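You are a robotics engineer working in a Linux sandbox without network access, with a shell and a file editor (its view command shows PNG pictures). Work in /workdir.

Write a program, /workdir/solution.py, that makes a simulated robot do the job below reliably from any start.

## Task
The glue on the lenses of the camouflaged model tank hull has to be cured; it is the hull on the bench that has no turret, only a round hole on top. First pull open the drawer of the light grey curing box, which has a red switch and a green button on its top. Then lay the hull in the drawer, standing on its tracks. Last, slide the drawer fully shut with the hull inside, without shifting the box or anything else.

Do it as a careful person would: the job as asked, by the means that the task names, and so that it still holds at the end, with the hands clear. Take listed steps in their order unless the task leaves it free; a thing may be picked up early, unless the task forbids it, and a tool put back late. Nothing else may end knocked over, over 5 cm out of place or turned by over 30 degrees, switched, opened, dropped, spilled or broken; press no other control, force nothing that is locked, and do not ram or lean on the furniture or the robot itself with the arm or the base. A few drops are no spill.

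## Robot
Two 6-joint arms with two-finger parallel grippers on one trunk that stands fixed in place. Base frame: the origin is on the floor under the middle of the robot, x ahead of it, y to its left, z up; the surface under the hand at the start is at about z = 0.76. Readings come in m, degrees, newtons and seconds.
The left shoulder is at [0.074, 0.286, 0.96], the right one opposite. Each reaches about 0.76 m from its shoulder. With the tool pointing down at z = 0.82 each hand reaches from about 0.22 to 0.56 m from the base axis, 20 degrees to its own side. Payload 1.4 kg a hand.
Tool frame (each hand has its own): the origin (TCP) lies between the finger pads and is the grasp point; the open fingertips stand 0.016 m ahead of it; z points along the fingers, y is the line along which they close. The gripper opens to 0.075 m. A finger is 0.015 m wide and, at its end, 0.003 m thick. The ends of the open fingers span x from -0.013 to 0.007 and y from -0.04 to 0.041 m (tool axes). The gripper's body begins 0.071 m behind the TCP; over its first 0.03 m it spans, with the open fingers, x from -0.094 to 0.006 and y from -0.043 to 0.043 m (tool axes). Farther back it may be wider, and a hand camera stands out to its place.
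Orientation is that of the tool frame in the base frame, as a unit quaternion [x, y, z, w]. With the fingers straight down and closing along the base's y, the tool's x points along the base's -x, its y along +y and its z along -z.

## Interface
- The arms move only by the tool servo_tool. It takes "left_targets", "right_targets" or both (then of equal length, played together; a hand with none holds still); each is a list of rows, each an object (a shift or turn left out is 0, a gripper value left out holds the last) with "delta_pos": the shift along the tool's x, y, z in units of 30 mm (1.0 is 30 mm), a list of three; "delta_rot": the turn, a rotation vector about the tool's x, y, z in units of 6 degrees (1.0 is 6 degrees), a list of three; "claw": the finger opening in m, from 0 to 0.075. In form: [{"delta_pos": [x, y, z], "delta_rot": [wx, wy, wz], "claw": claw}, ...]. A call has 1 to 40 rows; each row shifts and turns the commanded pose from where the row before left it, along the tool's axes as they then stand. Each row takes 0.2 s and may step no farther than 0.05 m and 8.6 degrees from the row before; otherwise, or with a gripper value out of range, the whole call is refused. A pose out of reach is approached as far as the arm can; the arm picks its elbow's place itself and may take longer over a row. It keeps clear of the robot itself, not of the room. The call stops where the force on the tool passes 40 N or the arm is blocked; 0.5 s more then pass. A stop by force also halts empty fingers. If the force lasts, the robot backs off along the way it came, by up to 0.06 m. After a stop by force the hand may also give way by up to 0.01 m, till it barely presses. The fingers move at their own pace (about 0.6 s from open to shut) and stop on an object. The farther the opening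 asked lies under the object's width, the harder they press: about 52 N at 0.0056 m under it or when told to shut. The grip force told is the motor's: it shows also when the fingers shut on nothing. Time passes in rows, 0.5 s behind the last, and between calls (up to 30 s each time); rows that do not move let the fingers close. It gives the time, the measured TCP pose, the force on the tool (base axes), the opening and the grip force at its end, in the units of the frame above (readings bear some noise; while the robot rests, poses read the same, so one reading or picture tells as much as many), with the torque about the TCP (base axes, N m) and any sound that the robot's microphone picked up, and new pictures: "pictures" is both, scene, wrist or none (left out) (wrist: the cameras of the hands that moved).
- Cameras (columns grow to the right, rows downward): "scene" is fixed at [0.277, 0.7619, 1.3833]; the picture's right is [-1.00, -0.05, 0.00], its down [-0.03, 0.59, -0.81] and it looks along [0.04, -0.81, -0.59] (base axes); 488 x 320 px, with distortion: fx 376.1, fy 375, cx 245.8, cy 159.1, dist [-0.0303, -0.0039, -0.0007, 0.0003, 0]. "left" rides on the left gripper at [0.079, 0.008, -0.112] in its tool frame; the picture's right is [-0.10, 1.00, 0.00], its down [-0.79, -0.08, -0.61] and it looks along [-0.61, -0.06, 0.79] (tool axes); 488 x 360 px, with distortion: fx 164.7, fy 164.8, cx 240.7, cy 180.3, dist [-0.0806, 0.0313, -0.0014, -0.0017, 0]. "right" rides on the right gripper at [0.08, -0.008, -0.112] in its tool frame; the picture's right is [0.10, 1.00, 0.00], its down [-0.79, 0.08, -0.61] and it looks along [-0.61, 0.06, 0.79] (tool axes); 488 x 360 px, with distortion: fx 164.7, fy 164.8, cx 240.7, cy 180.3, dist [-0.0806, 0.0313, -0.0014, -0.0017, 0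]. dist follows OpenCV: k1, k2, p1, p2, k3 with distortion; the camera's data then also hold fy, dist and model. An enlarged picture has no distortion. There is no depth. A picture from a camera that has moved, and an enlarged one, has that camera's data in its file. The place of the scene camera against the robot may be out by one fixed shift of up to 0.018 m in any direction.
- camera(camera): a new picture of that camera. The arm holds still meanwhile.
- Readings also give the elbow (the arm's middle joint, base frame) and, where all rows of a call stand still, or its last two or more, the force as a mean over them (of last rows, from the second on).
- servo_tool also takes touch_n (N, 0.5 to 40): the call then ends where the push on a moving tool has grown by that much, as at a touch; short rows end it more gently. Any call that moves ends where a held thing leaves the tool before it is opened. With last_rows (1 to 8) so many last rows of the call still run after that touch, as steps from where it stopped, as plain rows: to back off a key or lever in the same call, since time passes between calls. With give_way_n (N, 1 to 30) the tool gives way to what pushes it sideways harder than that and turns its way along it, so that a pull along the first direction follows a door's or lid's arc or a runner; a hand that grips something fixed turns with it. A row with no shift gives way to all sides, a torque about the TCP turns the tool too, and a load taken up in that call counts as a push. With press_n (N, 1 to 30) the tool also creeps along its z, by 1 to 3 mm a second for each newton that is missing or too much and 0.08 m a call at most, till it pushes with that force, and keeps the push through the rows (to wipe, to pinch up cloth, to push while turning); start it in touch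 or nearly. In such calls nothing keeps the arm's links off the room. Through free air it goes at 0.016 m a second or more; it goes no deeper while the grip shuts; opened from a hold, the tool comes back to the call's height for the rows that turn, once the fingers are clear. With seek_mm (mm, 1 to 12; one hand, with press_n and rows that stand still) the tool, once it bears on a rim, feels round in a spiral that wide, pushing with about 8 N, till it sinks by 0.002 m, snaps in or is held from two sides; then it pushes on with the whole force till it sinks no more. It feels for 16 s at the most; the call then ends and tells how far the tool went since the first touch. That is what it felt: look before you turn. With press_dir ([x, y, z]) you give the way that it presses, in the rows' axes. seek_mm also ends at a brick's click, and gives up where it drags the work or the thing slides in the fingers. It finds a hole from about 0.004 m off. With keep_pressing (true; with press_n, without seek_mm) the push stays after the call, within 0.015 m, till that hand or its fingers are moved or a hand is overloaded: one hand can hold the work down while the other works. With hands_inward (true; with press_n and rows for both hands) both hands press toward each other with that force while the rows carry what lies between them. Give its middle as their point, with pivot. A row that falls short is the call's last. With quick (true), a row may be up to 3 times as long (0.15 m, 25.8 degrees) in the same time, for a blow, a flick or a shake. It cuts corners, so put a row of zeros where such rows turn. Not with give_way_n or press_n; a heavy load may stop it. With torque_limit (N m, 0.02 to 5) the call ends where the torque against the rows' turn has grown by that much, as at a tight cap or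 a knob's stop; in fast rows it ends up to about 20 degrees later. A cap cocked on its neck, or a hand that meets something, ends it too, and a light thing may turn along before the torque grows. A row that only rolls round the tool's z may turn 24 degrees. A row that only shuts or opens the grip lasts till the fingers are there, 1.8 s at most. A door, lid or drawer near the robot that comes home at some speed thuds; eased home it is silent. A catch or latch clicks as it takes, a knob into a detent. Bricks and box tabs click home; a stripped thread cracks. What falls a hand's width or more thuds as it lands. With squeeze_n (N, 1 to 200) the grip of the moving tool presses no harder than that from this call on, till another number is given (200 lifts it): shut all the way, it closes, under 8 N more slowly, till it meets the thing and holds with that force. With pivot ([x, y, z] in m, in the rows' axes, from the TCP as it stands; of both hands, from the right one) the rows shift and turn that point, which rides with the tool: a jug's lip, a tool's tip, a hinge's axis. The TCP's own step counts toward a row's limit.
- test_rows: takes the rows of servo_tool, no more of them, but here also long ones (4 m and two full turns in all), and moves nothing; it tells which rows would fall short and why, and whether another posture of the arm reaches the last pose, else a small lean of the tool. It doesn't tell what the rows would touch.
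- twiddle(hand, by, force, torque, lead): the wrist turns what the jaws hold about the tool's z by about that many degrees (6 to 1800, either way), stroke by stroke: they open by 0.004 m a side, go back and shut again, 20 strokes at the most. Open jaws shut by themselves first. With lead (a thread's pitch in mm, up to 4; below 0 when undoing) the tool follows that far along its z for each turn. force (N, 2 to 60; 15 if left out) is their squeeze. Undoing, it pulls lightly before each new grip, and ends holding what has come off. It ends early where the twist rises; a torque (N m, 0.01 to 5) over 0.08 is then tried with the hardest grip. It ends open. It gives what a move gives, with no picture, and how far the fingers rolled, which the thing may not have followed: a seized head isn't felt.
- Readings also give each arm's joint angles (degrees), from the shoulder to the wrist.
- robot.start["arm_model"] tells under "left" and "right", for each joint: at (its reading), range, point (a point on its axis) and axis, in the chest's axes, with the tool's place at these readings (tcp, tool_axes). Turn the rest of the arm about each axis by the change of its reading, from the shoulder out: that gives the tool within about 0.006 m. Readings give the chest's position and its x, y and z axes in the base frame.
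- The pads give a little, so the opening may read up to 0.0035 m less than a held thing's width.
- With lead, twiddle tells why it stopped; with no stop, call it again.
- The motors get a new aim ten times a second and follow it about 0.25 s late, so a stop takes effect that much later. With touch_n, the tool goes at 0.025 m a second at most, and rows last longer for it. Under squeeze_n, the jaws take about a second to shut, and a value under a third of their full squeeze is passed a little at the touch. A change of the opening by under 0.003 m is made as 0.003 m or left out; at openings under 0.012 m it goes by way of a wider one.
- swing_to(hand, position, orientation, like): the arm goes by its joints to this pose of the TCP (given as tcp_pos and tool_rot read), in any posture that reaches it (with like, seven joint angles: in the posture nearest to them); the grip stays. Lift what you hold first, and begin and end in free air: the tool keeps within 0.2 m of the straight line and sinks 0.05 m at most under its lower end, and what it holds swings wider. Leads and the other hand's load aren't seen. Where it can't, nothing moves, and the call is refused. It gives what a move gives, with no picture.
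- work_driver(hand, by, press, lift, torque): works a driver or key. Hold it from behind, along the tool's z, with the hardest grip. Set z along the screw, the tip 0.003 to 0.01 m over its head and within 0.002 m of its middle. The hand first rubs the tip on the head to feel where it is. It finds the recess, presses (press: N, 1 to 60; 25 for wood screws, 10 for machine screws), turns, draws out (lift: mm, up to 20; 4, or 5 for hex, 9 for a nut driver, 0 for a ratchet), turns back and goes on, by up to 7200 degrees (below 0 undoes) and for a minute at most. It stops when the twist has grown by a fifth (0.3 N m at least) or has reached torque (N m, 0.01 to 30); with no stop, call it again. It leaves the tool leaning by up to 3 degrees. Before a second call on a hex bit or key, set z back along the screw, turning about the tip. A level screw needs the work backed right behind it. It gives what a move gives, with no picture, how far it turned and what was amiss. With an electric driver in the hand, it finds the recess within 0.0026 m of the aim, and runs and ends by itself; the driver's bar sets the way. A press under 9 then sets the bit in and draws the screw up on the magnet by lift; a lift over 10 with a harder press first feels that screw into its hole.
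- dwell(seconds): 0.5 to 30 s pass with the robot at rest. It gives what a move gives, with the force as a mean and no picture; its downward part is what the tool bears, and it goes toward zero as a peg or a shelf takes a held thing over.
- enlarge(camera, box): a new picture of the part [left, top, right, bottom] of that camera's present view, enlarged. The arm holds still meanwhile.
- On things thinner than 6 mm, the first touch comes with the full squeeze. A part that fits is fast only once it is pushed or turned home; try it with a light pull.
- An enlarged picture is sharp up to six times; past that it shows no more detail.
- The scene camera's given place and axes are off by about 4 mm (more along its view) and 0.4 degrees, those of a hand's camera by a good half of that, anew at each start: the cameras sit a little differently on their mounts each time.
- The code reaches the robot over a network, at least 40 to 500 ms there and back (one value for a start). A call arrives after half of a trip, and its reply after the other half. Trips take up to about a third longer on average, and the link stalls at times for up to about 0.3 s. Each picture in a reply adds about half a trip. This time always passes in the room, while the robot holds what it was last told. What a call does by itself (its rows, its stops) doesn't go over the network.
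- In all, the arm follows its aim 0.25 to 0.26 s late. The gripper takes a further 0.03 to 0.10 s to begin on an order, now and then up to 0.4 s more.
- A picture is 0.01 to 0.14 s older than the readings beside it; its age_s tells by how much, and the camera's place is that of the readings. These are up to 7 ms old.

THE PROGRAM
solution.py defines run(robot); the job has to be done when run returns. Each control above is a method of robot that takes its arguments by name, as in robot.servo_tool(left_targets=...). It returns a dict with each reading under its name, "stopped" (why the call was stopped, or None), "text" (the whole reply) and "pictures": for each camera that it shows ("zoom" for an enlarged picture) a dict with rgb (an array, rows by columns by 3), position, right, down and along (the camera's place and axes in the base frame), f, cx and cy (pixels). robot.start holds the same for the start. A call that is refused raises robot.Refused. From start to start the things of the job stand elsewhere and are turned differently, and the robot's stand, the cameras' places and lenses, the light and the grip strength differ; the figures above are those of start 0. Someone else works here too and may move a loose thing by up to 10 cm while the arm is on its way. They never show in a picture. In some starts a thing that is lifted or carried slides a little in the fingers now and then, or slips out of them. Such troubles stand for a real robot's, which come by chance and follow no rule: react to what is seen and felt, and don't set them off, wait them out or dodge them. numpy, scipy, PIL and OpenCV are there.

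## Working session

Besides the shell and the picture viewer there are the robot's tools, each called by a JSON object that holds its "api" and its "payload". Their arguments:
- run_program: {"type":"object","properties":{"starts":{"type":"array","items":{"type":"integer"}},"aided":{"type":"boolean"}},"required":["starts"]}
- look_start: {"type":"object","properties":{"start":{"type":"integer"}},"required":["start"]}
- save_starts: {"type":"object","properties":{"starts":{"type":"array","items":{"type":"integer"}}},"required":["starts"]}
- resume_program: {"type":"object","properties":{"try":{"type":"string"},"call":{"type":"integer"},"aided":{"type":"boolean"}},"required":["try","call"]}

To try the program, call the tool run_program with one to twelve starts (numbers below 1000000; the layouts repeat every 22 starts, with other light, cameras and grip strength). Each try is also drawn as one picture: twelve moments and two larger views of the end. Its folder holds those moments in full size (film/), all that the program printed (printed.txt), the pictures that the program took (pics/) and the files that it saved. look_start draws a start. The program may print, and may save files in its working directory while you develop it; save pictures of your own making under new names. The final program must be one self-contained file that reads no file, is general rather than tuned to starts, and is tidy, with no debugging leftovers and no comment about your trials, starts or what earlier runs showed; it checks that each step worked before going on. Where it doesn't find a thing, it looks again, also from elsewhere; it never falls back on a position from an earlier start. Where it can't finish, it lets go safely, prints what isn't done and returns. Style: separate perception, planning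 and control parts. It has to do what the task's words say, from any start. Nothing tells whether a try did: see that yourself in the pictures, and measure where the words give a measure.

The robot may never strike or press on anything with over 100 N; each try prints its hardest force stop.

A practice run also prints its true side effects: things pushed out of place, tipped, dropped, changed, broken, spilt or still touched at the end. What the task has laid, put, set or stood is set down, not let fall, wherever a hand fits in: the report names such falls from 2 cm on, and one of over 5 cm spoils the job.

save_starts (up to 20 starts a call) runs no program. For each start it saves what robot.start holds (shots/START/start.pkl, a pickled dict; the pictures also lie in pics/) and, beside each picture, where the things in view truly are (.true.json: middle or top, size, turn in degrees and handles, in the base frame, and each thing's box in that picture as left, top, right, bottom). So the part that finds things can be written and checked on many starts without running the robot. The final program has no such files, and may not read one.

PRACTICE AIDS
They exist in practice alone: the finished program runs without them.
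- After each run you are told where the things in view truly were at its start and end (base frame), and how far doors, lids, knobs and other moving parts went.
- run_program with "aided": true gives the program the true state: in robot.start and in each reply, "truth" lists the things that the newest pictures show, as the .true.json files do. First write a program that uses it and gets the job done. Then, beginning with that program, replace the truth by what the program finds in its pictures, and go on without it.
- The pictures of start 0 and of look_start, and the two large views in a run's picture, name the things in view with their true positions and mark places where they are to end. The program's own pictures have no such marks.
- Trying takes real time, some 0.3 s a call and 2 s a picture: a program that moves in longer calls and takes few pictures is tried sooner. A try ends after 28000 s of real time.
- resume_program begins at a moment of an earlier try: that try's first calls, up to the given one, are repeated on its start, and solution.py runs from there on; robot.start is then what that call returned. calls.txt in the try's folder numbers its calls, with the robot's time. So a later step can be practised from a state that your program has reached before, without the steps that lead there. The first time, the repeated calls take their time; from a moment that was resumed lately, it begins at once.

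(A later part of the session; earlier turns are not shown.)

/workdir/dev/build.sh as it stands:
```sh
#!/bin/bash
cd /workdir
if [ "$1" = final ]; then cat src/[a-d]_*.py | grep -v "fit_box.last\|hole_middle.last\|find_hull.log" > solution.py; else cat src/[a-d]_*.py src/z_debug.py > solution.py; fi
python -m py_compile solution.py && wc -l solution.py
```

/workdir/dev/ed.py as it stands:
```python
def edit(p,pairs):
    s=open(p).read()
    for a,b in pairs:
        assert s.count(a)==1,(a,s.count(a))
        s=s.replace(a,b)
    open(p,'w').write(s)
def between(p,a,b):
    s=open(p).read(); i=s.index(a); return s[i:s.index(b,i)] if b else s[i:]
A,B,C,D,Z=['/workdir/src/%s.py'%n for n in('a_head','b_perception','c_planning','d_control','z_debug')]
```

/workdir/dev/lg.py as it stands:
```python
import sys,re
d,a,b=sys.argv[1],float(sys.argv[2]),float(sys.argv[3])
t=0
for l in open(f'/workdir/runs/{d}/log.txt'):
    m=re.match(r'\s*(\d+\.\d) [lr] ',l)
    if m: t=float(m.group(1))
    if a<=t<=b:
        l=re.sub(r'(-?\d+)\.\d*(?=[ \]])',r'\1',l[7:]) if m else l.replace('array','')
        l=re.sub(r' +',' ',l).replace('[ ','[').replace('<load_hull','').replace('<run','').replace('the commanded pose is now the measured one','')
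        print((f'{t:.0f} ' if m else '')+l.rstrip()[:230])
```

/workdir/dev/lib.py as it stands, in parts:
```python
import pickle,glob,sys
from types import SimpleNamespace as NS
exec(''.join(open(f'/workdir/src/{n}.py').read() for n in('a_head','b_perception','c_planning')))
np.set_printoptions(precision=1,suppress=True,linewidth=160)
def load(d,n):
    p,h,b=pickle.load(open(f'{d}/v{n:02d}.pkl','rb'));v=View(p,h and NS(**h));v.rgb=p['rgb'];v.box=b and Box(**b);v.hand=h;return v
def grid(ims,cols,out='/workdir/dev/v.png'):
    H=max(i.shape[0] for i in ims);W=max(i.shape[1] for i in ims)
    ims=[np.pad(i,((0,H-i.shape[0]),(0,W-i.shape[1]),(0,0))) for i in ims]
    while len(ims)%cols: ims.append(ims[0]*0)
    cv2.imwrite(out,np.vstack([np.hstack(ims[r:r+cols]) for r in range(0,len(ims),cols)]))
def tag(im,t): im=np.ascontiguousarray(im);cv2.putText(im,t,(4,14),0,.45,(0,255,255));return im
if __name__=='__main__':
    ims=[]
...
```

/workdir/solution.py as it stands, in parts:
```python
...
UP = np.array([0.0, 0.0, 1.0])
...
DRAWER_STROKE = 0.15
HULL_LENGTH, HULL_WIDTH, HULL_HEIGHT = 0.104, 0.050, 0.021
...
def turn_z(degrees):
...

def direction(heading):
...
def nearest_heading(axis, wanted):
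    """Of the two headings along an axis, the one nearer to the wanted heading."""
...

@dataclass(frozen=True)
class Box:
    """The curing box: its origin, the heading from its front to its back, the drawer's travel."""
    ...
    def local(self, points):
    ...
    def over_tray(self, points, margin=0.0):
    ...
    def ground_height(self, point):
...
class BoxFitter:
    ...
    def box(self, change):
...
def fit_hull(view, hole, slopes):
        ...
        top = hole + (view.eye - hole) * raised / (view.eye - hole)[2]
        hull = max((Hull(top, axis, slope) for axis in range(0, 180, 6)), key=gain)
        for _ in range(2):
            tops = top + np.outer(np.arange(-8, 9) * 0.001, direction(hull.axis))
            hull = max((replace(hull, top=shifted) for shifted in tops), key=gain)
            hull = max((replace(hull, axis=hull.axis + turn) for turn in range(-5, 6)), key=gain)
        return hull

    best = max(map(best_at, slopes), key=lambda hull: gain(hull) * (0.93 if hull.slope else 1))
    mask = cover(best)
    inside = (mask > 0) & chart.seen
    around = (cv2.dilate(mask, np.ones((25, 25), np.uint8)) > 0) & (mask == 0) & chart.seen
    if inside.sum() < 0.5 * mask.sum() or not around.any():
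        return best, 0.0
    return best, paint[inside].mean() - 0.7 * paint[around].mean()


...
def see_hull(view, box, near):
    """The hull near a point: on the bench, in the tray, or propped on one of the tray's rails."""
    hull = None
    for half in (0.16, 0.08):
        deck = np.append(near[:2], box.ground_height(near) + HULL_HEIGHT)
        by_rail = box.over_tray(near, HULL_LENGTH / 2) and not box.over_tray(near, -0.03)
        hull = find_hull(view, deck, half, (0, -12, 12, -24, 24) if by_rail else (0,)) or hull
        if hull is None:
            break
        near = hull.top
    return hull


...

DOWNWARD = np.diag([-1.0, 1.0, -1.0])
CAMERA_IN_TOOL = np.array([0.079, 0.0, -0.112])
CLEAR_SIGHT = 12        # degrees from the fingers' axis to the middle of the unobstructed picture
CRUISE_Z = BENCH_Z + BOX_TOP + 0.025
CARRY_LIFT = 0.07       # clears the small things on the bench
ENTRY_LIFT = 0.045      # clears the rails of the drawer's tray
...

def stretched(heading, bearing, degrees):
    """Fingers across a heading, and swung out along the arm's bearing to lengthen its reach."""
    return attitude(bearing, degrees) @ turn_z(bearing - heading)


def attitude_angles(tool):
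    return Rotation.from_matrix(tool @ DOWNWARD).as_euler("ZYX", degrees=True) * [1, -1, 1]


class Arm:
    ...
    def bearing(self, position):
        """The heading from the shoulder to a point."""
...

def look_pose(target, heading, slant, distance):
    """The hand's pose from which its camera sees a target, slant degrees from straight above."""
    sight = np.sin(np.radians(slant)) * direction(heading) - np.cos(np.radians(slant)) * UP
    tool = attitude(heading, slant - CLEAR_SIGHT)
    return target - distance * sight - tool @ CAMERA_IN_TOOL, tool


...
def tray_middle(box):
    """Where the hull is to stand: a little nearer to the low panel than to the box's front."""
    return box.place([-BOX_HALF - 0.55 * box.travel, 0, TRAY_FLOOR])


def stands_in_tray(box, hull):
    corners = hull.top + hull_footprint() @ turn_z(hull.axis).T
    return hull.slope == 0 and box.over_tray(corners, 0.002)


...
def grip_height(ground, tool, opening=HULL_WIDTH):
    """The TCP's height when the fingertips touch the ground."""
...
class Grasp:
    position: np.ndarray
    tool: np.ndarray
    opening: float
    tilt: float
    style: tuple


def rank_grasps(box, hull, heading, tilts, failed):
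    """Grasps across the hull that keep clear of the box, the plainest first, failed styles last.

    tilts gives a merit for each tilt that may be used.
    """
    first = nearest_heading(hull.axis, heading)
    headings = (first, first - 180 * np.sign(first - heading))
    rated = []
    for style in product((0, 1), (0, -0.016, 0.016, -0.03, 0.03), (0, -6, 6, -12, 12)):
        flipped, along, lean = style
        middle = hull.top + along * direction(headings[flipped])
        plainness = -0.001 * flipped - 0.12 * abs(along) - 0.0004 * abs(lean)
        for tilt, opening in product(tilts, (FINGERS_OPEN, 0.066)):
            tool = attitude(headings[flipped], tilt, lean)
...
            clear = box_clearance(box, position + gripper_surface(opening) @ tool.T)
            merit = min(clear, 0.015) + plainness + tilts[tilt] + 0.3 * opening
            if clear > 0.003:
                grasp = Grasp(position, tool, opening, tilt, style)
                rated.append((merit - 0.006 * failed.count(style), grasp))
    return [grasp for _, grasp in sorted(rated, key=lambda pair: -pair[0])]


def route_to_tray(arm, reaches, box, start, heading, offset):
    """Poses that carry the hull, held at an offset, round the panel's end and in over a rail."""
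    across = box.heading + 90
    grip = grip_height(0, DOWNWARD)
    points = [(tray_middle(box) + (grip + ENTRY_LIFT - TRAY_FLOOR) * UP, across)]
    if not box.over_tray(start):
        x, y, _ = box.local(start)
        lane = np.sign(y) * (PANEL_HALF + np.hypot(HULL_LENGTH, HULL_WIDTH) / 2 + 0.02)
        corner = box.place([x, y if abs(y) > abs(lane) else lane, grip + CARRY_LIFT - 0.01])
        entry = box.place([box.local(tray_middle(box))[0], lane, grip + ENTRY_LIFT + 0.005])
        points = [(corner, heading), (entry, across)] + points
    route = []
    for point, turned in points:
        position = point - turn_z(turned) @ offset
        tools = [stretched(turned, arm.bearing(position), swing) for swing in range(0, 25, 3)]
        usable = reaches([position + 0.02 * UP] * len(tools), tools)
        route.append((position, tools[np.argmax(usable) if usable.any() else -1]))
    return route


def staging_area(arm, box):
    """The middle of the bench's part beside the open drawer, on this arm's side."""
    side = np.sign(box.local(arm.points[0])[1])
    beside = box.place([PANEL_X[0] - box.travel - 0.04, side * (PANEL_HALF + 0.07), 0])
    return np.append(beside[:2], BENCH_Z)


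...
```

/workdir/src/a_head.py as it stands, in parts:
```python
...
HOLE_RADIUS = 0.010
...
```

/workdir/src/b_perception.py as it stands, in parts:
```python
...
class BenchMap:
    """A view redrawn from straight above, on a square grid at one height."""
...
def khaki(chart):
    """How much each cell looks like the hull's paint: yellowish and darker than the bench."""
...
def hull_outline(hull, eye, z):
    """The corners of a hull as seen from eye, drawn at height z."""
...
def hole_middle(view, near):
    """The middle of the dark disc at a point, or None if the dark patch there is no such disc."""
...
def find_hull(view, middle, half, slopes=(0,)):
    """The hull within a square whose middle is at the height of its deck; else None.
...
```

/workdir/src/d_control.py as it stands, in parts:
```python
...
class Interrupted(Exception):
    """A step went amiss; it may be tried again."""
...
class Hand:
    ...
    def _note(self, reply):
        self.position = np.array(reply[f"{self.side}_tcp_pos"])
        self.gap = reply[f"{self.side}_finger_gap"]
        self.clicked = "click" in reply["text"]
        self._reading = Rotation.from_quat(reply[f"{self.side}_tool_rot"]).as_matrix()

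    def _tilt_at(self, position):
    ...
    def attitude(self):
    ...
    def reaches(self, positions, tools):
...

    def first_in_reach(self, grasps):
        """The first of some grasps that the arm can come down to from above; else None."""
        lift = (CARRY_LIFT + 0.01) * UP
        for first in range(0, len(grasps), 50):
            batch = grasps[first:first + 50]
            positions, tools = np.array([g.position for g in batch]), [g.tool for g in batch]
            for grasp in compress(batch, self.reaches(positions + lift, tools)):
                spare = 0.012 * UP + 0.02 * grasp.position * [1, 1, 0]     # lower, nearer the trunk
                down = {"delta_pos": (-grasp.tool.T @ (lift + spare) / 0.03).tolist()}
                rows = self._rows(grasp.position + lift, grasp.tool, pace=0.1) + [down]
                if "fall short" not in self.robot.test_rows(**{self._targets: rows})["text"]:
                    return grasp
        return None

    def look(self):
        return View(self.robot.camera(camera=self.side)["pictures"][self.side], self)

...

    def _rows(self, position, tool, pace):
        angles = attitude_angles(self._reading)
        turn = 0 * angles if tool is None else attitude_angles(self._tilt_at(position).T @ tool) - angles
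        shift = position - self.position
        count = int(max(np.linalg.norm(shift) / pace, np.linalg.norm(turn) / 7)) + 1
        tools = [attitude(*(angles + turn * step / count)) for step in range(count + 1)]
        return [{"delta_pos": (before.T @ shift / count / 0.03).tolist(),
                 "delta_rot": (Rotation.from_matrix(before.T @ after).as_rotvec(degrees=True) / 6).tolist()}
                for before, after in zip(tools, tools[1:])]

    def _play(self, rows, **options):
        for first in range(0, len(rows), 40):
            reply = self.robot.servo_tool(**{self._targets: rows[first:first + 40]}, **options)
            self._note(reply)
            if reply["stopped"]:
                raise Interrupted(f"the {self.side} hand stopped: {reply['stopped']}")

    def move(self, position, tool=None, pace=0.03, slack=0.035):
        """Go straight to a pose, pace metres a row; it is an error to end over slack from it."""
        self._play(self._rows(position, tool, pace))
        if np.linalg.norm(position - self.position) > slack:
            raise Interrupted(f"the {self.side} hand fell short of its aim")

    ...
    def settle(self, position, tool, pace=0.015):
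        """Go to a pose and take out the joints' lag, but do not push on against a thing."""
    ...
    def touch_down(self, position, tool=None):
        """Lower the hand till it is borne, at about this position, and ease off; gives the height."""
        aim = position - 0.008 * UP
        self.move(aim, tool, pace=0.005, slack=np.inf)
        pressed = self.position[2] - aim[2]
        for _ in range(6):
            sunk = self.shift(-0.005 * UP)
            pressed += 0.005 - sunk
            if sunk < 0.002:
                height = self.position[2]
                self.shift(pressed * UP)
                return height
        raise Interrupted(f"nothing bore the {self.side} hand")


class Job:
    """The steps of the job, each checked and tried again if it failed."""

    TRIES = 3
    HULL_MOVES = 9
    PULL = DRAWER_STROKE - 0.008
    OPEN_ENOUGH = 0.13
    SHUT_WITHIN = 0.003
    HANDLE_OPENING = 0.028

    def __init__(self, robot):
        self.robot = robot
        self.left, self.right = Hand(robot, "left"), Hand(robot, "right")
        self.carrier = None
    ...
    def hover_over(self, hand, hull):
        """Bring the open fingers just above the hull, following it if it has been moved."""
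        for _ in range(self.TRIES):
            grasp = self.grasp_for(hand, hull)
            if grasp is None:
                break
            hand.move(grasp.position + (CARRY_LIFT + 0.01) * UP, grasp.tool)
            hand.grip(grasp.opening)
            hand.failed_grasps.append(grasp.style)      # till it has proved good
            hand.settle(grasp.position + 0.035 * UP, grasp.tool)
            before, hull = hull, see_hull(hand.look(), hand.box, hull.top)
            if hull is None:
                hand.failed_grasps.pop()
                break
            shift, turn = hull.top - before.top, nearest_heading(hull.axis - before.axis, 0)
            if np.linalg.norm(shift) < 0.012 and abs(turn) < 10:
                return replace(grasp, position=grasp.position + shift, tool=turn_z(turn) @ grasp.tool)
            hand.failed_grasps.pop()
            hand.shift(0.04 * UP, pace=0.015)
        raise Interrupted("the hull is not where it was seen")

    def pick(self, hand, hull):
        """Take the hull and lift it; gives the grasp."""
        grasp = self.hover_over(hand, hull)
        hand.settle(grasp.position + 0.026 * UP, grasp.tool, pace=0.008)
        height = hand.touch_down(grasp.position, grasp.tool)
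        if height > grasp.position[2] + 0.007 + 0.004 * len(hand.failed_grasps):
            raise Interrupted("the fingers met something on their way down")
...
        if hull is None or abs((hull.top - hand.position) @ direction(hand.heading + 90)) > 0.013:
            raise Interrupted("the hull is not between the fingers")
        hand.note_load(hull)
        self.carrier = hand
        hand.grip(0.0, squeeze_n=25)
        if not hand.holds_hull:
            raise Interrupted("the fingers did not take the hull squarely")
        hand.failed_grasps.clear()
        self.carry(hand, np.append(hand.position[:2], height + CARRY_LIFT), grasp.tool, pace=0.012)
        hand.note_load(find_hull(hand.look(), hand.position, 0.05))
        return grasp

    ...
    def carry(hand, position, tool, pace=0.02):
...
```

```bash
cd /workdir && python dev/lg.py 017_start126 55 85 | cut -c1-170; echo; python dev/lg.py 017_start122 165 290 | grep -v "settle<\|rise<" | cut -c1-170
```

```text
55 l [316 345 909] err [-2 -1 -5] att [9 17 0] F [-3 -1 -2] gap 74 fly<view_from<study_hull<locate_hull
 find_hull v8 (([330. , 356.3, 781. ]), 3, 0) 1.8/0.76
 find_hull v8 (([330. , 356.4, 781. ]), 3, 0) 1.8/0.76
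 grasp ((0, 0, 0), 26, 0.075, 0) of 300
 grasp ((0, 0, 0), 26, 0.075, 0) of 300
58 l [336 356 862] err [6 0 4] att [3 26 -0 ] F [0 -2 3] gap 74 hover_over<pick<stage
60 l [326 357 812] err [-3 1 -0] att [3 25 -0] F [-1 -0 1] gap 74 settle<hover_over<pick<stage
60 l [326 357 809] err [-3 1 -3] att [3 25 -0] F [-3 -1 0] gap 74 settle<hover_over<pick<stage
62 l [327 354 810] err [-2 -1 -2] att [3 25 -0] F [-2 0 -1] gap 74 settle<hover_over<pick<stage
62 l [330 355 811] err [0 -0 -1] att [3 26 0] F [-1 0 -1] gap 74 settle<hover_over<pick<stage
 find_hull v9 (([336. , 357.1, 781. ]), 2, 0) 2.5/0.76
 find_hull v9 (([336.1, 357. , 781. ]), 2, 0) 2.5/0.76
64 l [337 358 807] err [1 1 3] att [1 26 0] F [-3 -0 0] gap 74 settle<pick<stage
65 l [337 358 804] err [1 1 0] att [1 26 0] F [-1 -0 0] gap 74 settle<pick<stage
68 l [338 357 781] err [2 0 12 ] att [2 26 -0] F [-12 0 26] gap 74 touch_down<pick<stage
69 l [336 357 778] err [-1 -0 2 ] att [2 26 -0] F [-12 0 31] gap 74 shift<touch_down<pick<stage
70 l [336 357 783 ] err [0 0 9] att [2 25 -0] F [-1 -0 7] gap 74 shift<touch_down<pick<stage stopped in row 1 (left hand): the force on the tool passed its limit at 44 N 
72 l [336 357 882] err [-0 -0 -7] att [2 25 -0] F [0 -1 -2] gap 74 shift<rise<fly<rest ['stops so far: 1, the hardest at 44 N']
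74 l [334 350 983] err [-1 1 3] att [9 15 -0] F [-5 0 -3] gap 74 fly<rest<make_way_for<view_from ['stops so far: 1, the hardest at 44 N']
76 r [312 -218 1043] err [2 1 -1 ] att [-4 35 -0] F [2 0 2] gap 74 fly<view_from<study_box<locate_box ['stops so far: 1, the hardest at 44 N']
 find_box v10 [616.6 -247.1 760.5] head -5.3 travel 0.0
 fit_box v10 [615.1 -248.5 762.1] head -4.6 travel 148.2 tilt [-0.6 -0.1] score 102 panel 0.97
79 r [334 -348 982] err [-1 0 2] att [-10 15 0] F [-6 0 -3] gap 74 fly<rest<make_way_for<view_from ['stops so far: 1, the hardest at 44 N']
81 l [362 364 918] err [1 -2 2] att [11 18 0] F [0 -0 2] gap 74 fly<view_from<study_hull<locate_hull ['stops so far: 1, the hardest at 44 N']
 find_hull v11 (([329.9, 358.1, 781. ]), 3, 0) 1.6/0.85
 find_hull v11 (([330.2, 357.8, 781. ]), 4, 0) 1.6/0.86
 grasp ((0, 0.016, 0), 26, 0.075, 2) of 300
 grasp ((0, 0.016, 0), 26, 0.075, 2) of 300
84 l [344 361 853] err [-1 2 -4 ] att [4 24 0] F [2 0 2] gap 74 hover_over<pick<stage ['stops so far: 1, the hardest at 44 N']

173 r [415 -230 1043] err [0 -2 6] att [-1 35 0] F [2 -1 3] gap 17 fly<view_from<study_box<locate_box
 grip 0.075 -> 74.6 0.2 [414.9 -230.8 1043.3]
 find_box v23 [704.4 -230.9 760.5] head 0.2 travel 0.0
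 fit_box v23 [712.3 -230.3 757.1] head -0.1 travel 144.7 tilt [0.1 -0.1] score 136 panel 0.85
179 r [507 -169 917] err [-3 -1 2] att [15 18 -0] F [-10 -2 -2] gap 74 fly<view_from<study_hull<locate_hull
 find_hull v24 (([540.7, -158.3, 788.7]), 82, 0) 1.7/0.89 1.1/- 1.1/-
 find_hull v24 (([540.5, -158.3, 788.7]), 82, 0) 1.7/0.89 1.1/-
 grasp ((0, 0.03, -12), 0, 0.075, 2) of 18
 grasp ((0, 0.03, -12), 0, 0.075, 2) of 18
 grasp ((0, 0.03, -12), 0, 0.075, 2) of 18
183 r [544 -126 862] err [0 1 -2 ] att [81 0 -11] F [8 3 1] gap 74 hover_over<pick<lay_in_tray
 find_hull v25 (([538.3, -161.5, 788.7]), 99, 0) 1.7/0.82
 find_hull v25 (([538.3, -161.2, 788.7]), 99, 0) 1.7/0.82
186 r [543 -127 851] err [-1 -1 -8] att [82 -0 -11] F [1 1 -1] gap 74 shift<hover_over<pick<lay_in_tray
 grasp ((0, -0.03, -12), 0, 0.066, 2) of 18
188 r [543 -189 872] err [0 1 1] att [99 -0 -12] F [10 3 1 ] gap 74 hover_over<pick<lay_in_tray
 grip 0.066 -> 65.6 0.0 [542.9 -191.1 871.8]
 find_hull v26 (([535.6, -160.3, 788.7]), 97, 0) 1.5/0.89
 find_hull v26 (([535.7, -160.1, 788.7]), 98, 0) 1.5/0.90
200 r [562 -188 815] err [21 1 32] att [97 -1 -17] F [2 1 9] gap 65 touch_down<pick<lay_in_tray
201 r [564 -188 815] err [2 0 5] att [97 -1 -18] F [1 0 10] gap 65 shift<touch_down<pick<lay_in_tray
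202 r [543 -191 814] err [-21 -3 -38] att [98 -1 -12] F [-4 -1 0] gap 65 shift<touch_down<pick<lay_in_tray
208 r [416 -227 1042] err [2 0 5] att [-0 36 0] F [4 -0 2] gap 65 fly<view_from<study_box<locate_box
 grip 0.075 -> 74.6 0.0 [415.5 -227.9 1042. ]
 find_box v27 [705.8 -230.5 760.5] head -0.2 travel 0.0
 fit_box v27 [710.4 -230.6 756.9] head -0.2 travel 131.5 tilt [0. 0.2] score 134 panel 0.84
213 r [527 -194 920] err [-1 0 5 ] att [12 19 -0] F [-5 -1 -1] gap 74 fly<view_from<study_hull<locate_hull
 find_hull v28 (([556.9, -162.2, 788.7]), 90, 0) 1.7/0.89 1.0/- 1.0/-
 find_hull v28 (([556.9, -162.2, 788.7]), 90, 0) 1.7/0.89 1.1/- 1.0/-
 grasp None of 0
216 r [341 -350 979 ] err [6 -1 -1 ] att [-10 14 -0] F [4 0 1] gap 74 fly<rest<make_way_for<view_from
220 l [440 -78 973 ] err [3 5 5] att [-44 40 0] F [-8 8 -3] gap 74 fly<view_from<study_hull<locate_hull
 find_hull v29 (([554. , -170.5, 793.9]), 78, 0) 1.3/0.67
 find_hull v29 (([544.8, -169.6, 802.5]), 98, -12) 1.3/0.77
 grasp None of 40
 find_hull v30 (([559.1, -152.5, 781. ]), 93, 0) 1.5/0.89
222 l [444 -56 956] err [-2 -5 -11] att [-43 38 0] F [2 -4 1] gap 74 fly<view_from<study_hull<locate_hull
 find_hull v31 (([560.7, -176.6, 789.6]), 101, -12) 1.1/0.78
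 find_hull v31 (([548.3, -166.9, 802.5]), 99, -12) 1.1/0.77
 grasp None of 25
226 l [315 301 1023] err [1 0 -4] att [0 15 -0] F [-3 -0 -4] gap 74 fly<view_from<views<locate_hull
 find_hull v32 None
228 l [277 175 1031] err [-2 2 3] att [-30 15 -0] F [0 2 -1] gap 74 fly<view_from<views<locate_hull
 find_hull v33 None
231 l [277 425 1030] err [-2 -1 1] att [29 15 0] F [-2 -2 -3] gap 74 fly<view_from<views<locate_hull
 find_hull v34 None
234 l [472 300 986] err [0 0 2] att [0 36 -0] F [-7 -0 -3 ] gap 74 fly<view_from<views<locate_hull
 find_hull v35 None
237 l [417 95 986 ] err [0 2 2] att [-30 36 -0] F [-3 3 -3] gap 74 fly<view_from<views<locate_hull
 find_hull v36 None
241 l [418 502 983] err [1 -3 -0] att [29 36 0] F [-4 -2 -3] gap 74 fly<view_from<views<locate_hull
 find_hull v37 None
243 l [339 350 980] err [3 2 0] att [10 15 -0] F [0 0 0] gap 74 fly<rest<make_way_for<view_from
245 r [310 -300 1027] err [-2 -0 -1] att [0 14 0] F [3 -0 0] gap 74 fly<view_from<views<locate_hull
 find_hull v38 None
247 r [277 -424 1030] err [-1 2 1] att [-30 15 0] F [-1 2 -1] gap 74 fly<view_from<views<locate_hull
 find_hull v39 (([572.2, -160.8, 781. ]), 86, 0) 2.0/0.81
249 r [338 -349 984] err [2 -0 4] att [-10 15 0] F [-0 -0 1] gap 74 fly<rest<make_way_for<view_from
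253 l [457 -55 965] err [-2 4 -2] att [-41 39 0] F [-6 5 -2] gap 74 fly<view_from<study_hull<locate_hull
 find_hull v40 (([545.4, -169.1, 802.5]), 98, -12) 1.3/0.80
 find_hull v40 (([545.6, -169.2, 802.5]), 100, -12) 1.3/0.80
 grasp None of 38
257 l [341 345 973] err [5 -3 -6] att [9 15 0 ] F [-4 -2 -3] gap 74 fly<rest<make_way_for<view_from
259 r [278 -174 1024] err [-1 -1 -4] att [30 14 0] F [-2 -2 -1] gap 74 fly<view_from<views<locate_hull
 find_hull v41 None
262 r [468 -300 985] err [-3 -0 1] att [0 35 -0] F [-5 0 -2] gap 74 fly<view_from<views<locate_hull
 find_hull v42 (([568.8, -156. , 781. ]), 87, 0) 2.0/0.76 1.2/- 1.2/-
264 r [343 -348 977] err [7 -0 -2] att [-10 15 -0] F [5 -0 2 ] gap 74 fly<rest<make_way_for<view_from
268 l [453 -51 973] err [-3 3 5] att [-41 40 -0 ] F [-7 6 -3] gap 74 fly<view_from<study_hull<locate_hull
 find_hull v43 (([545. , -168.7, 802.5]), 98, -12) 1.1/0.79
 find_hull v43 (([545. , -168.3, 802.5]), 98, -12) 1.1/0.79
 grasp None of 38
272 l [342 346 974] err [6 -2 -5] att [9 15 0] F [-1 -2 -2] gap 74 fly<rest<make_way_for<view_from
274 r [410 -502 982] err [-6 3 -0] att [-29 35 0] F [-4 4 -2] gap 74 fly<view_from<views<locate_hull
 find_hull v44 None
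278 r [420 -98 982] err [3 -4 -1] att [29 36 -0] F [-1 -2 -0] gap 74 fly<view_from<views<locate_hull
 find_hull v45 (([568.7, -158.2, 781. ]), 86, 0) 2.4/0.85 1.0/-
281 r [339 -348 981] err [3 0 1] att [-9 15 -0] F [-4 2 -3] gap 74 fly<rest<make_way_for<view_from
284 l [456 -54 977] err [-0 2 10 ] att [-41 40 -0] F [3 -1 2 ] gap 74 fly<view_from<study_hull<locate_hull
 find_hull v46 (([545.7, -169. , 802.5]), 100, -12) 1.3/0.79
 find_hull v46 (([545.6, -168.9, 802.5]), 100, -12) 1.3/0.79
 grasp None of 37
289 l [338 344 976] err [2 -3 -3] att [9 14 0] F [-5 -2 -3] gap 74 fly<rest<stand_clear
```

```bash
cd /workdir && python dev/lg.py 017_start130 68 125 | grep -v "shift<\|settle<" | cut -c1-170; grep -h HOOK runs/017*/log.txt
```

```text
 find_hull v11 (([459.5, 385.7, 781. ]), 143, 0) 2.3/0.83
 find_hull v11 (([459.6, 385.8, 781. ]), 143, 0) 2.3/0.83
 grip 0.0 -> 49.5 23.7 [463.2 385. 776.2]
74 l [457 381 834] err [-5 -3 -11] att [-37 25 -1] F [5 1 -0] gap 3 carry<_carry<pick<stage stopped in row 6 (left hand): the held thing left the tool;  ['stopped in row 
 grip 0.018 -> 17.9 0.1 [457.1 382.6 833.9]
80 l [337 350 982] err [1 1 2] att [10 14 -0] F [2 1 -1 ] gap 17 fly<rest<make_way_for<view_from
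82 r [310 -173 1040] err [-1 -2 -1] att [-1 34 -0] F [-2 -2 -3] gap 74 fly<view_from<study_box<locate_box
 find_box v12 [613.1 -186.8 760.5] head -2.4 travel 0.0
 fit_box v12 [613.4 -187.3 762.3] head -2.3 travel 148.4 tilt [-0.2 -0.2] score 106 panel 0.97
86 r [337 -345 980] err [1 3 0] att [-10 15 0] F [-3 2 -3 ] gap 74 fly<rest<make_way_for<view_from
88 l [447 382 920] err [-6 -4 5] att [12 18 0] F [-8 -1 -1] gap 17 fly<view_from<study_hull<locate_hull
 grip 0.075 -> 75.0 0.1 [447.4 382.1 921.2]
 find_hull v13 (([453.1, 382.2, 781. ]), 143, 0) 1.5/0.89
 find_hull v13 (([453.1, 382.3, 781. ]), 143, 0) 1.6/0.89
 grasp ((0, 0, 0), 26, 0.075, 0) of 300
 grasp ((0, 0, 0), 26, 0.075, 0) of 300
93 l [459 385 861 ] err [6 3 3] att [-36 26 0] F [-6 -4 -0] gap 75 hover_over<pick<stage
 find_hull v14 None 1.7/-
98 l [334 351 979] err [-1 2 -0] att [9 15 -0] F [1 1 -1] gap 75 fly<rest<make_way_for<view_from
101 r [310 -168 1043] err [-1 1 1] att [-2 34 0] F [-1 -2 -2] gap 74 fly<view_from<study_box<locate_box
 find_box v15 [613.4 -187.5 760.5] head -2.3 travel 0.0
 fit_box v15 [611.7 -187.7 761.9] head -2.2 travel 147.0 tilt [-0.1 0.1] score 106 panel 0.97
105 r [335 -353 981] err [-0 -4 1] att [-10 15 -0] F [-4 2 -2] gap 74 fly<rest<make_way_for<view_from
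107 l [448 383 924] err [-3 -5 9] att [12 18 -0] F [-4 -0 -0] gap 75 fly<view_from<study_hull<locate_hull
 find_hull v16 None
108 l [403 380 947] err [4 3 -1] att [13 27 0] F [5 1 2] gap 75 fly<view_from<study_hull<locate_hull
 find_hull v17 (([357.6, 410.5, 781. ]), 146, 0) 1.6/0.95
 find_hull v17 (([357.7, 410.4, 781. ]), 146, 0) 1.5/0.95
 grasp ((0, 0, 0), 26, 0.075, 0) of 300
 grasp ((0, 0, 0), 26, 0.075, 0) of 300
111 l [363 411 861 ] err [5 1 3] att [-34 26 1] F [0 0 2] gap 75 hover_over<pick<stage
 find_hull v18 (([357.7, 407.9, 781. ]), 145, 0) 2.4/0.85
 find_hull v18 (([357.5, 407.9, 781. ]), 145, 0) 2.4/0.85
117 l [357 409 776] err [0 1 6] att [-35 26 0] F [-2 -0 5] gap 75 touch_down<pick<stage
 find_hull v19 (([357.9, 406.2, 781. ]), 144, 0) 2.3/0.79
 find_hull v19 (([358. , 406.4, 781. ]), 144, 0) 2.3/0.79
 grip 0.0 -> 49.5 23.4 [357.7 409.3 776.5]
123 l [352 405 835] err [-5 -3 -9] att [-34 25 -1] F [0 0 -2] gap 49 carry<_carry<pick<stage
 find_hull v20 (([359.7, 400.1, 835.9]), 146, 0) 2.2/0.87
HOOK at [-174.3   68.8   56.4]
HOOK at [-174.5  104.4   58.1]
HOOK at [-175.5   89.5   53.3]
HOOK at [-174.4   78.3   59.7]
```

```bash
cd /workdir/dev && cat > t19.py <<'E'
from lib import *
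import lib
def run(d,n,near):
    v=load('/workdir/runs/'+d,n); out=[]
    for s in (0,-8,8,-16,16,-24,24):
        h=find_hull(v,near,.05,(s,))
        if h is None: continue
        hole=hole_middle(v,find_hull.log[0][0])
        chart = BenchMap(v, hole, 0.09, 0.001); paint = khaki(chart)
        paint[np.linalg.norm(chart.points - hole, axis=2) < HOLE_RADIUS + 0.002] = 1
        cells = (hull_outline(h, v.eye, hole[2]) - chart.points[0, 0]) / chart.cell
        m=cv2.fillConvexPoly(np.zeros(paint.shape, np.uint8), cv2.convexHull((16 * cells[:, 1::-1]).astype(np.int32)), 1, shift=4)
        out.append((np.sum((paint-.5)[(m>0)&chart.seen]),s,h))
    g0=out[0][0]
    print(d,n,' | '.join(f'{s}: {g/g0:.2f} {h.top[0]*1000:.0f} {h.top[1]*1000:.0f} a{h.axis}' for g,s,h in out if g/g0>.9))
for n in (24,25,26,28): run('017_start122',n,np.array([.54,-.16,.790]))
E
python t19.py; cd ..; python dev/lib.py 4 017_start122:24,25,26,28; grep -h -A12 HOOK runs/016_start124/log.txt | grep grasp; for s in 130 131 126; do grep -h -A60 HOOK runs/017_start$s/log.txt | grep "grasp\|find_hull" | head -12 | cut -c1-100; echo; done
```

```text
017_start122 24 0: 1.00 540 -159 a82 | -8: 0.99 536 -162 a86 | 8: 0.96 537 -160 a77 | -16: 0.95 531 -169 a91 | -24: 0.92 528 -172 a98
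017_start122 25 0: 1.00 538 -161 a100 | -8: 0.93 538 -164 a103 | 8: 1.04 537 -159 a98 | 16: 1.08 536 -158 a95 | 24: 1.05 535 -158 a96
017_start122 26 0: 1.00 536 -161 a97 | -8: 1.00 536 -168 a97 | 8: 0.91 536 -165 a97
017_start122 28 0: 1.00 556 -163 a90 | -8: 0.99 552 -166 a96 | 8: 0.97 553 -163 a87 | -16: 0.96 549 -174 a102 | 16: 0.90 550 -165 a81 | -24: 0.94 546 -177 a108
    grasp ((0, 0, 6), 0, 0.066, 0) of 33
    grasp ((0, 0, 6), 0, 0.066, 0) of 33
    find_hull v27 (array([432.1, -64.4, 797.9]), 90, 24) 1.7/0.80
    find_hull v27 (array([431.9, -64. , 797.9]), 90, 24) 1.7/0.80
    grasp ((0, 0.016, 0), 0, 0.075, 0) of 61
    grasp ((0, 0.016, 0), 0, 0.075, 0) of 61
    grasp ((0, 0.016, 0), 0, 0.075, 0) of 61
    find_hull v28 (array([428.8, -62. , 797.9]), 87, 24) 1.5/0.81
    find_hull v28 (array([428.9, -61.9, 797.9]), 87, 24) 1.5/0.81
    find_hull v29 (array([424.6, -60.7, 781. ]), 75, 0) 1.4/0.62
    find_hull v29 (array([427.3, -58.6, 797.9]), 87, 24) 1.4/0.79
    find_hull v30 (array([421.8, -63.3, 829.5]), 72, 0) 1.5/0.68
    find_hull v31 (array([ 420.5, -178.2,  813.4]), 72, 0) 1.5/0.67
    find_hull v32 (array([ 427.1, -189.4,  794.1]), 88, 0) 1.4/0.90

    find_hull v18 (array([ 480.5, -149.2,  781. ]), 85, 0) 1.8/0.80 1.0/- 0.9/-
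    find_hull v18 (array([ 480.6, -149.2,  781. ]), 85, 0) 1.8/0.80 1.0/- 0.9/-
    grasp ((0, 0.03, -12), 0, 0.075, 0) of 18
    grasp ((0, 0.03, -12), 0, 0.075, 0) of 18
    grasp ((0, 0.03, -12), 0, 0.075, 0) of 18
    find_hull v19 (array([ 475.2, -151.8,  797.9]), 101, 24) 1.7/0.89 0.9/-
    find_hull v19 (array([ 475.1, -150.9,  797.9]), 101, 24) 1.7/0.89
    grasp ((1, 0.03, 0), 0, 0.066, 0) of 11
    find_hull v20 (array([ 478.5, -152. ,  781. ]), 127, 0) 1.6/0.84
    find_hull v20 (array([ 478.5, -152.1,  781. ]), 127, 0) 1.6/0.84
    grasp ((0, -0.016, 0), 0, 0.075, 0) of 10
    find_hull v21 (array([ 476.1, -146.9,  789.6]), 126, -12) 1.4/0.92

    find_hull v21 (array([ 437.9, -112.2,  797.9]), 79, 24) 1.6/0.84
    find_hull v21 (array([ 437.9, -111. ,  797.9]), 79, 24) 1.6/0.84
    grasp ((0, 0.016, 0), 0, 0.075, 0) of 67
    grasp ((0, 0.016, 0), 0, 0.075, 0) of 67
    grasp ((0, 0.016, 0), 0, 0.075, 0) of 67
    find_hull v22 (array([ 432.6, -110.7,  797.9]), 85, 24) 1.6/0.81
    find_hull v22 (array([ 432.4, -110.8,  797.9]), 85, 24) 1.6/0.81
    find_hull v23 (array([ 428.5, -112.8,  781. ]), 80, 0) 1.6/0.65
    find_hull v23 (array([ 431.2, -109.5,  797.9]), 85, 24) 1.6/0.76
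    find_hull v24 (array([ 430.1, -111.6,  838.8]), 69, 0) 1.5/0.69
    find_hull v26 (array([439.1, -62.2, 781. ]), 81, 0) 1.4/0.85
    find_hull v26 (array([439. , -62.1, 781. ]), 81, 0) 1.4/0.85
```

View /workdir/dev/v.png

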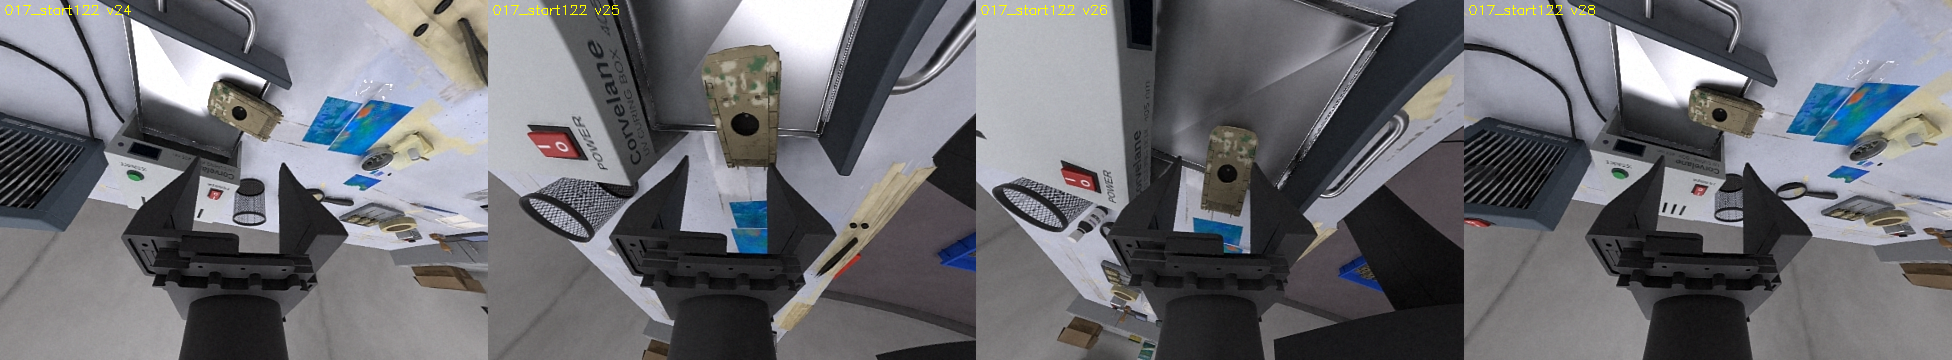

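```bash
cd /workdir/dev && python - <<'E'
from ed import *
edit(B,[("by_rail = box.over_tray(near, HULL_LENGTH / 2) and not box.over_tray(near, -0.03)","by_rail = box.over_tray(near, HULL_LENGTH / 2) and abs(box.local(near)[1]) > 0.04"),
("(0.93 if hull.slope else 1)","(0.95 if hull.slope else 1)")])
edit(C,[(between(C,"def stretched","def attitude_angles"),""),
("def look_pose(",'''def stretched(arm, reaches, position, tool):
    """A pose whose fingers are swung outward by as much as it takes to come within reach."""
    axis = direction(arm.bearing(position) - 90)
    tools = Rotation.from_rotvec(np.outer(range(0, 25, 3), axis), degrees=True).as_matrix() @ tool
    usable = reaches([position + 0.02 * UP] * len(tools), tools)
    return position, tools[np.argmax(usable) if usable.any() else -1]


def straight_rows(start, end, pace, turn_pace):
    """The rows that lead from one pose to another, by pace metres and turn_pace degrees at most."""
    angles = attitude_angles(start[1])
    shift, turn = end[0] - start[0], attitude_angles(end[1]) - angles
    count = int(max(np.linalg.norm(shift) / pace, np.linalg.norm(turn) / turn_pace)) + 1
    tools = [attitude(*(angles + turn * step / count)) for step in range(count + 1)]
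    rows = []
    for before, after in zip(tools, tools[1:]):
        rotation = Rotation.from_matrix(before.T @ after).as_rotvec(degrees=True)
        rows.append({"delta_pos": (before.T @ shift / count / ROW_SHIFT).tolist(),
                     "delta_rot": (rotation / ROW_TURN).tolist()})
    return rows


def look_pose('''),
("DOWNWARD = np.diag([-1.0, 1.0, -1.0])\n","ROW_SHIFT, ROW_TURN = 0.03, 6.0     # the units of a row, in metres and degrees\nDOWNWARD = np.diag([-1.0, 1.0, -1.0])\n"),
("CARRY_LIFT = 0.07 ","HOVER_LIFT = 0.035      # keeps the fingertips above the hull\nCARRY_LIFT = 0.07 "),
("0.55 * box.travel","0.535 * box.travel"),
("PANEL_X[0] - box.travel - 0.04, side","PANEL_X[0] - box.travel - 0.034, side"),
("    return hull.slope == 0 and box.over_tray(corners, 0.002)","    return box.over_tray(corners, 0.002)"),
('''@dataclass(frozen=True)
class Grasp:''','''def above(point, tool, height):
    """The place at a height over a point from which it lies midway between the fingers."""
    back = UP - tool[:, 1] * tool[2, 1]
    return point + back * height / back[2]


@dataclass(frozen=True)
class Grasp:'''),
('''    style: tuple

''','''    style: tuple

    def raised(self, height):
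        return above(self.position, self.tool, height), self.tool

'''),
("(0, -0.016, 0.016, -0.03, 0.03)","(0, -0.016, 0.016, -0.028, 0.028, -0.038, 0.038)"),
("middle = hull.top + along * direction(headings[flipped])","middle = hull.top + along * direction(headings[flipped]) - HULL_HEIGHT / 2 * UP"),
("            position = np.append(middle[:2], grip_height(box.ground_height(middle), tool, opening))\n",
 "            height = grip_height(box.ground_height(middle), tool, opening)\n            position = above(middle, tool, height - middle[2])\n"),
(between(C,"    route = []\n","def staging_area"),'''    return [stretched(arm, reaches, point - turn_z(turned) @ offset, attitude(turned))
            for point, turned in points]


''')])
edit(D,[(between(D,"    def first_in_reach","    def look(self)"),'''    def stretched(self, position, tool):
        return stretched(self.arm, self.reaches, position, tool)

    def first_in_reach(self, grasps):
        """The first of some grasps that the arm can come down to from above; else None."""
        for first in range(0, len(grasps), 50):
            batch = grasps[first:first + 50]
            hovers = [grasp.raised(HOVER_LIFT + 0.02) for grasp in batch]
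            for grasp in compress(batch, self.reaches(*zip(*hovers))):
                lower_and_nearer = grasp.position * [0.98, 0.98, 1] - 0.012 * UP
                rows = self._rows([self.stretched(*grasp.raised(CARRY_LIFT + 0.01)),
                                   grasp.raised(HOVER_LIFT), (lower_and_nearer, grasp.tool)], 0.1, 15)
                if "fall short" not in self.robot.test_rows(**{self._targets: rows})["text"]:
                    return grasp
        return None

'''),
(between(D,"    def _rows(self","    def _play"),'''    def _rows(self, poses, pace, turn_pace=7):
        readings = [(self.position, self._reading)]
        readings += [(position, self._tilt_at(position).T @ tool) for position, tool in poses]
        return [row for start, end in zip(readings, readings[1:])
                for row in straight_rows(start, end, pace, turn_pace)]

'''),
("        self._play(self._rows(position, tool, pace))\n","        if tool is None:\n            tool = self._tilt_at(position) @ self._reading\n        self._play(self._rows([(position, tool)], pace))\n"),
('''        self.clicked = ''','''        self.borne = reply[f"{self.side}_ft_force"][2] > 12
        self.clicked = '''),
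(between(D,"        aim = position - 0.008 * UP","class Job"),'''        aim = position - 0.005 * UP
        self.move(aim, tool, pace=0.005, slack=np.inf)
        pressed, sunk = self.position[2] - aim[2], np.inf
        for _ in range(8):
            if self.borne or sunk < 0.002:
                height = self.position[2]
                self.shift(max(pressed, 0.002) * UP)
                return height
            sunk = self.shift(-0.005 * UP)
            pressed += 0.005 - sunk
        raise Interrupted(f"nothing bore the {self.side} hand")


'''),
("PULL = DRAWER_STROKE - 0.008","PULL = DRAWER_STROKE - 0.002"),
("hand.move(grasp.position + (CARRY_LIFT + 0.01) * UP, grasp.tool)","hand.move(*hand.stretched(*grasp.raised(CARRY_LIFT + 0.01)))"),
("hand.settle(grasp.position + 0.035 * UP, grasp.tool)","hand.settle(*grasp.raised(HOVER_LIFT))"),
("            shift, turn = hull.top - before.top, nearest_heading(hull.axis - before.axis, 0)\n","            shift = (hull.top - before.top) * [1, 1, 0]\n            turn = nearest_heading(hull.axis - before.axis, 0)\n"),
("return replace(grasp, position=grasp.position + shift, tool=turn_z(turn) @ grasp.tool)","position = before.top + turn_z(turn) @ (grasp.position - before.top) + shift\n                return replace(grasp, position=position, tool=turn_z(turn) @ grasp.tool)"),
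("hand.shift(0.04 * UP, pace=0.015)","hand.move(*hand.stretched(*grasp.raised(CARRY_LIFT + 0.01)), pace=0.015)"),
("hand.settle(grasp.position + 0.026 * UP, grasp.tool, pace=0.008)","hand.settle(*grasp.raised(0.026), pace=0.008)"),
("        self.carry(hand, np.append(hand.position[:2], height + CARRY_LIFT), grasp.tool, pace=0.012)\n",
 "        lifted = above(np.append(hand.position[:2], height), grasp.tool, CARRY_LIFT)\n        self.carry(hand, *hand.stretched(lifted, grasp.tool), pace=0.012)\n"),
])
E
cd .. && dev/build.sh && cat src/y_hook.py >> solution.py; grep -n "def pick" -A22 src/d_control.py
```

```text
1332 solution.py
391:    def pick(self, hand, hull):
392-        """Take the hull and lift it; gives the grasp."""
393-        grasp = self.hover_over(hand, hull)
394-        hand.settle(*grasp.raised(0.026), pace=0.008)
395-        height = hand.touch_down(grasp.position, grasp.tool)
396-        if height > grasp.position[2] + 0.007 + 0.004 * len(hand.failed_grasps):
397-            raise Interrupted("the fingers met something on their way down")
398-        hull = see_hull(hand.look(), hand.box, hand.position)
399-        if hull is None or abs((hull.top - hand.position) @ direction(hand.heading + 90)) > 0.013:
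400-            raise Interrupted("the hull is not between the fingers")
401-        hand.note_load(hull)
402-        self.carrier = hand
403-        hand.grip(0.0, squeeze_n=25)
404-        if not hand.holds_hull:
405-            raise Interrupted("the fingers did not take the hull squarely")
406-        hand.failed_grasps.clear()
407-        lifted = above(np.append(hand.position[:2], height), grasp.tool, CARRY_LIFT)
408-        self.carry(hand, *hand.stretched(lifted, grasp.tool), pace=0.012)
409-        hand.note_load(find_hull(hand.look(), hand.position, 0.05))
410-        return grasp
411-
412-    @staticmethod
413-    def carry(hand, position, tool, pace=0.02):
```

```bash
cd /workdir/dev && python - <<'E'
from ed import *
edit(C,[("HOVER_LIFT = 0.035      # keeps the fingertips above the hull\n",""),
("    tilt: float\n    style: tuple\n","    tilt: float\n    hover: float        # raised by this much, the fingertips clear the hull\n    style: tuple\n"),
("        plainness = -0.001","        ground = box.ground_height(middle)\n        hover = hull.top[2] - ground + 0.014 + 0.0007 * abs(hull.slope)\n        plainness = -0.001"),
("            height = grip_height(box.ground_height(middle), tool, opening)\n            position = above(middle, tool, height - middle[2])\n","            position = above(middle, tool, grip_height(ground, tool, opening) - middle[2])\n"),
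("Grasp(position, tool, opening, tilt, style)","Grasp(position, tool, opening, tilt, hover, style)")])
edit(D,[("grasp.raised(HOVER_LIFT + 0.02)","grasp.raised(grasp.hover + 0.015)"),
("grasp.raised(HOVER_LIFT), (lower","grasp.raised(grasp.hover), (lower"),
("hand.settle(*grasp.raised(HOVER_LIFT))","hand.settle(*grasp.raised(grasp.hover))"),
("grasp.raised(0.026)","grasp.raised(grasp.hover - 0.009)")])
E
cd .. && dev/build.sh && cat src/y_hook.py >> solution.py
```

```text
1333 solution.py
```

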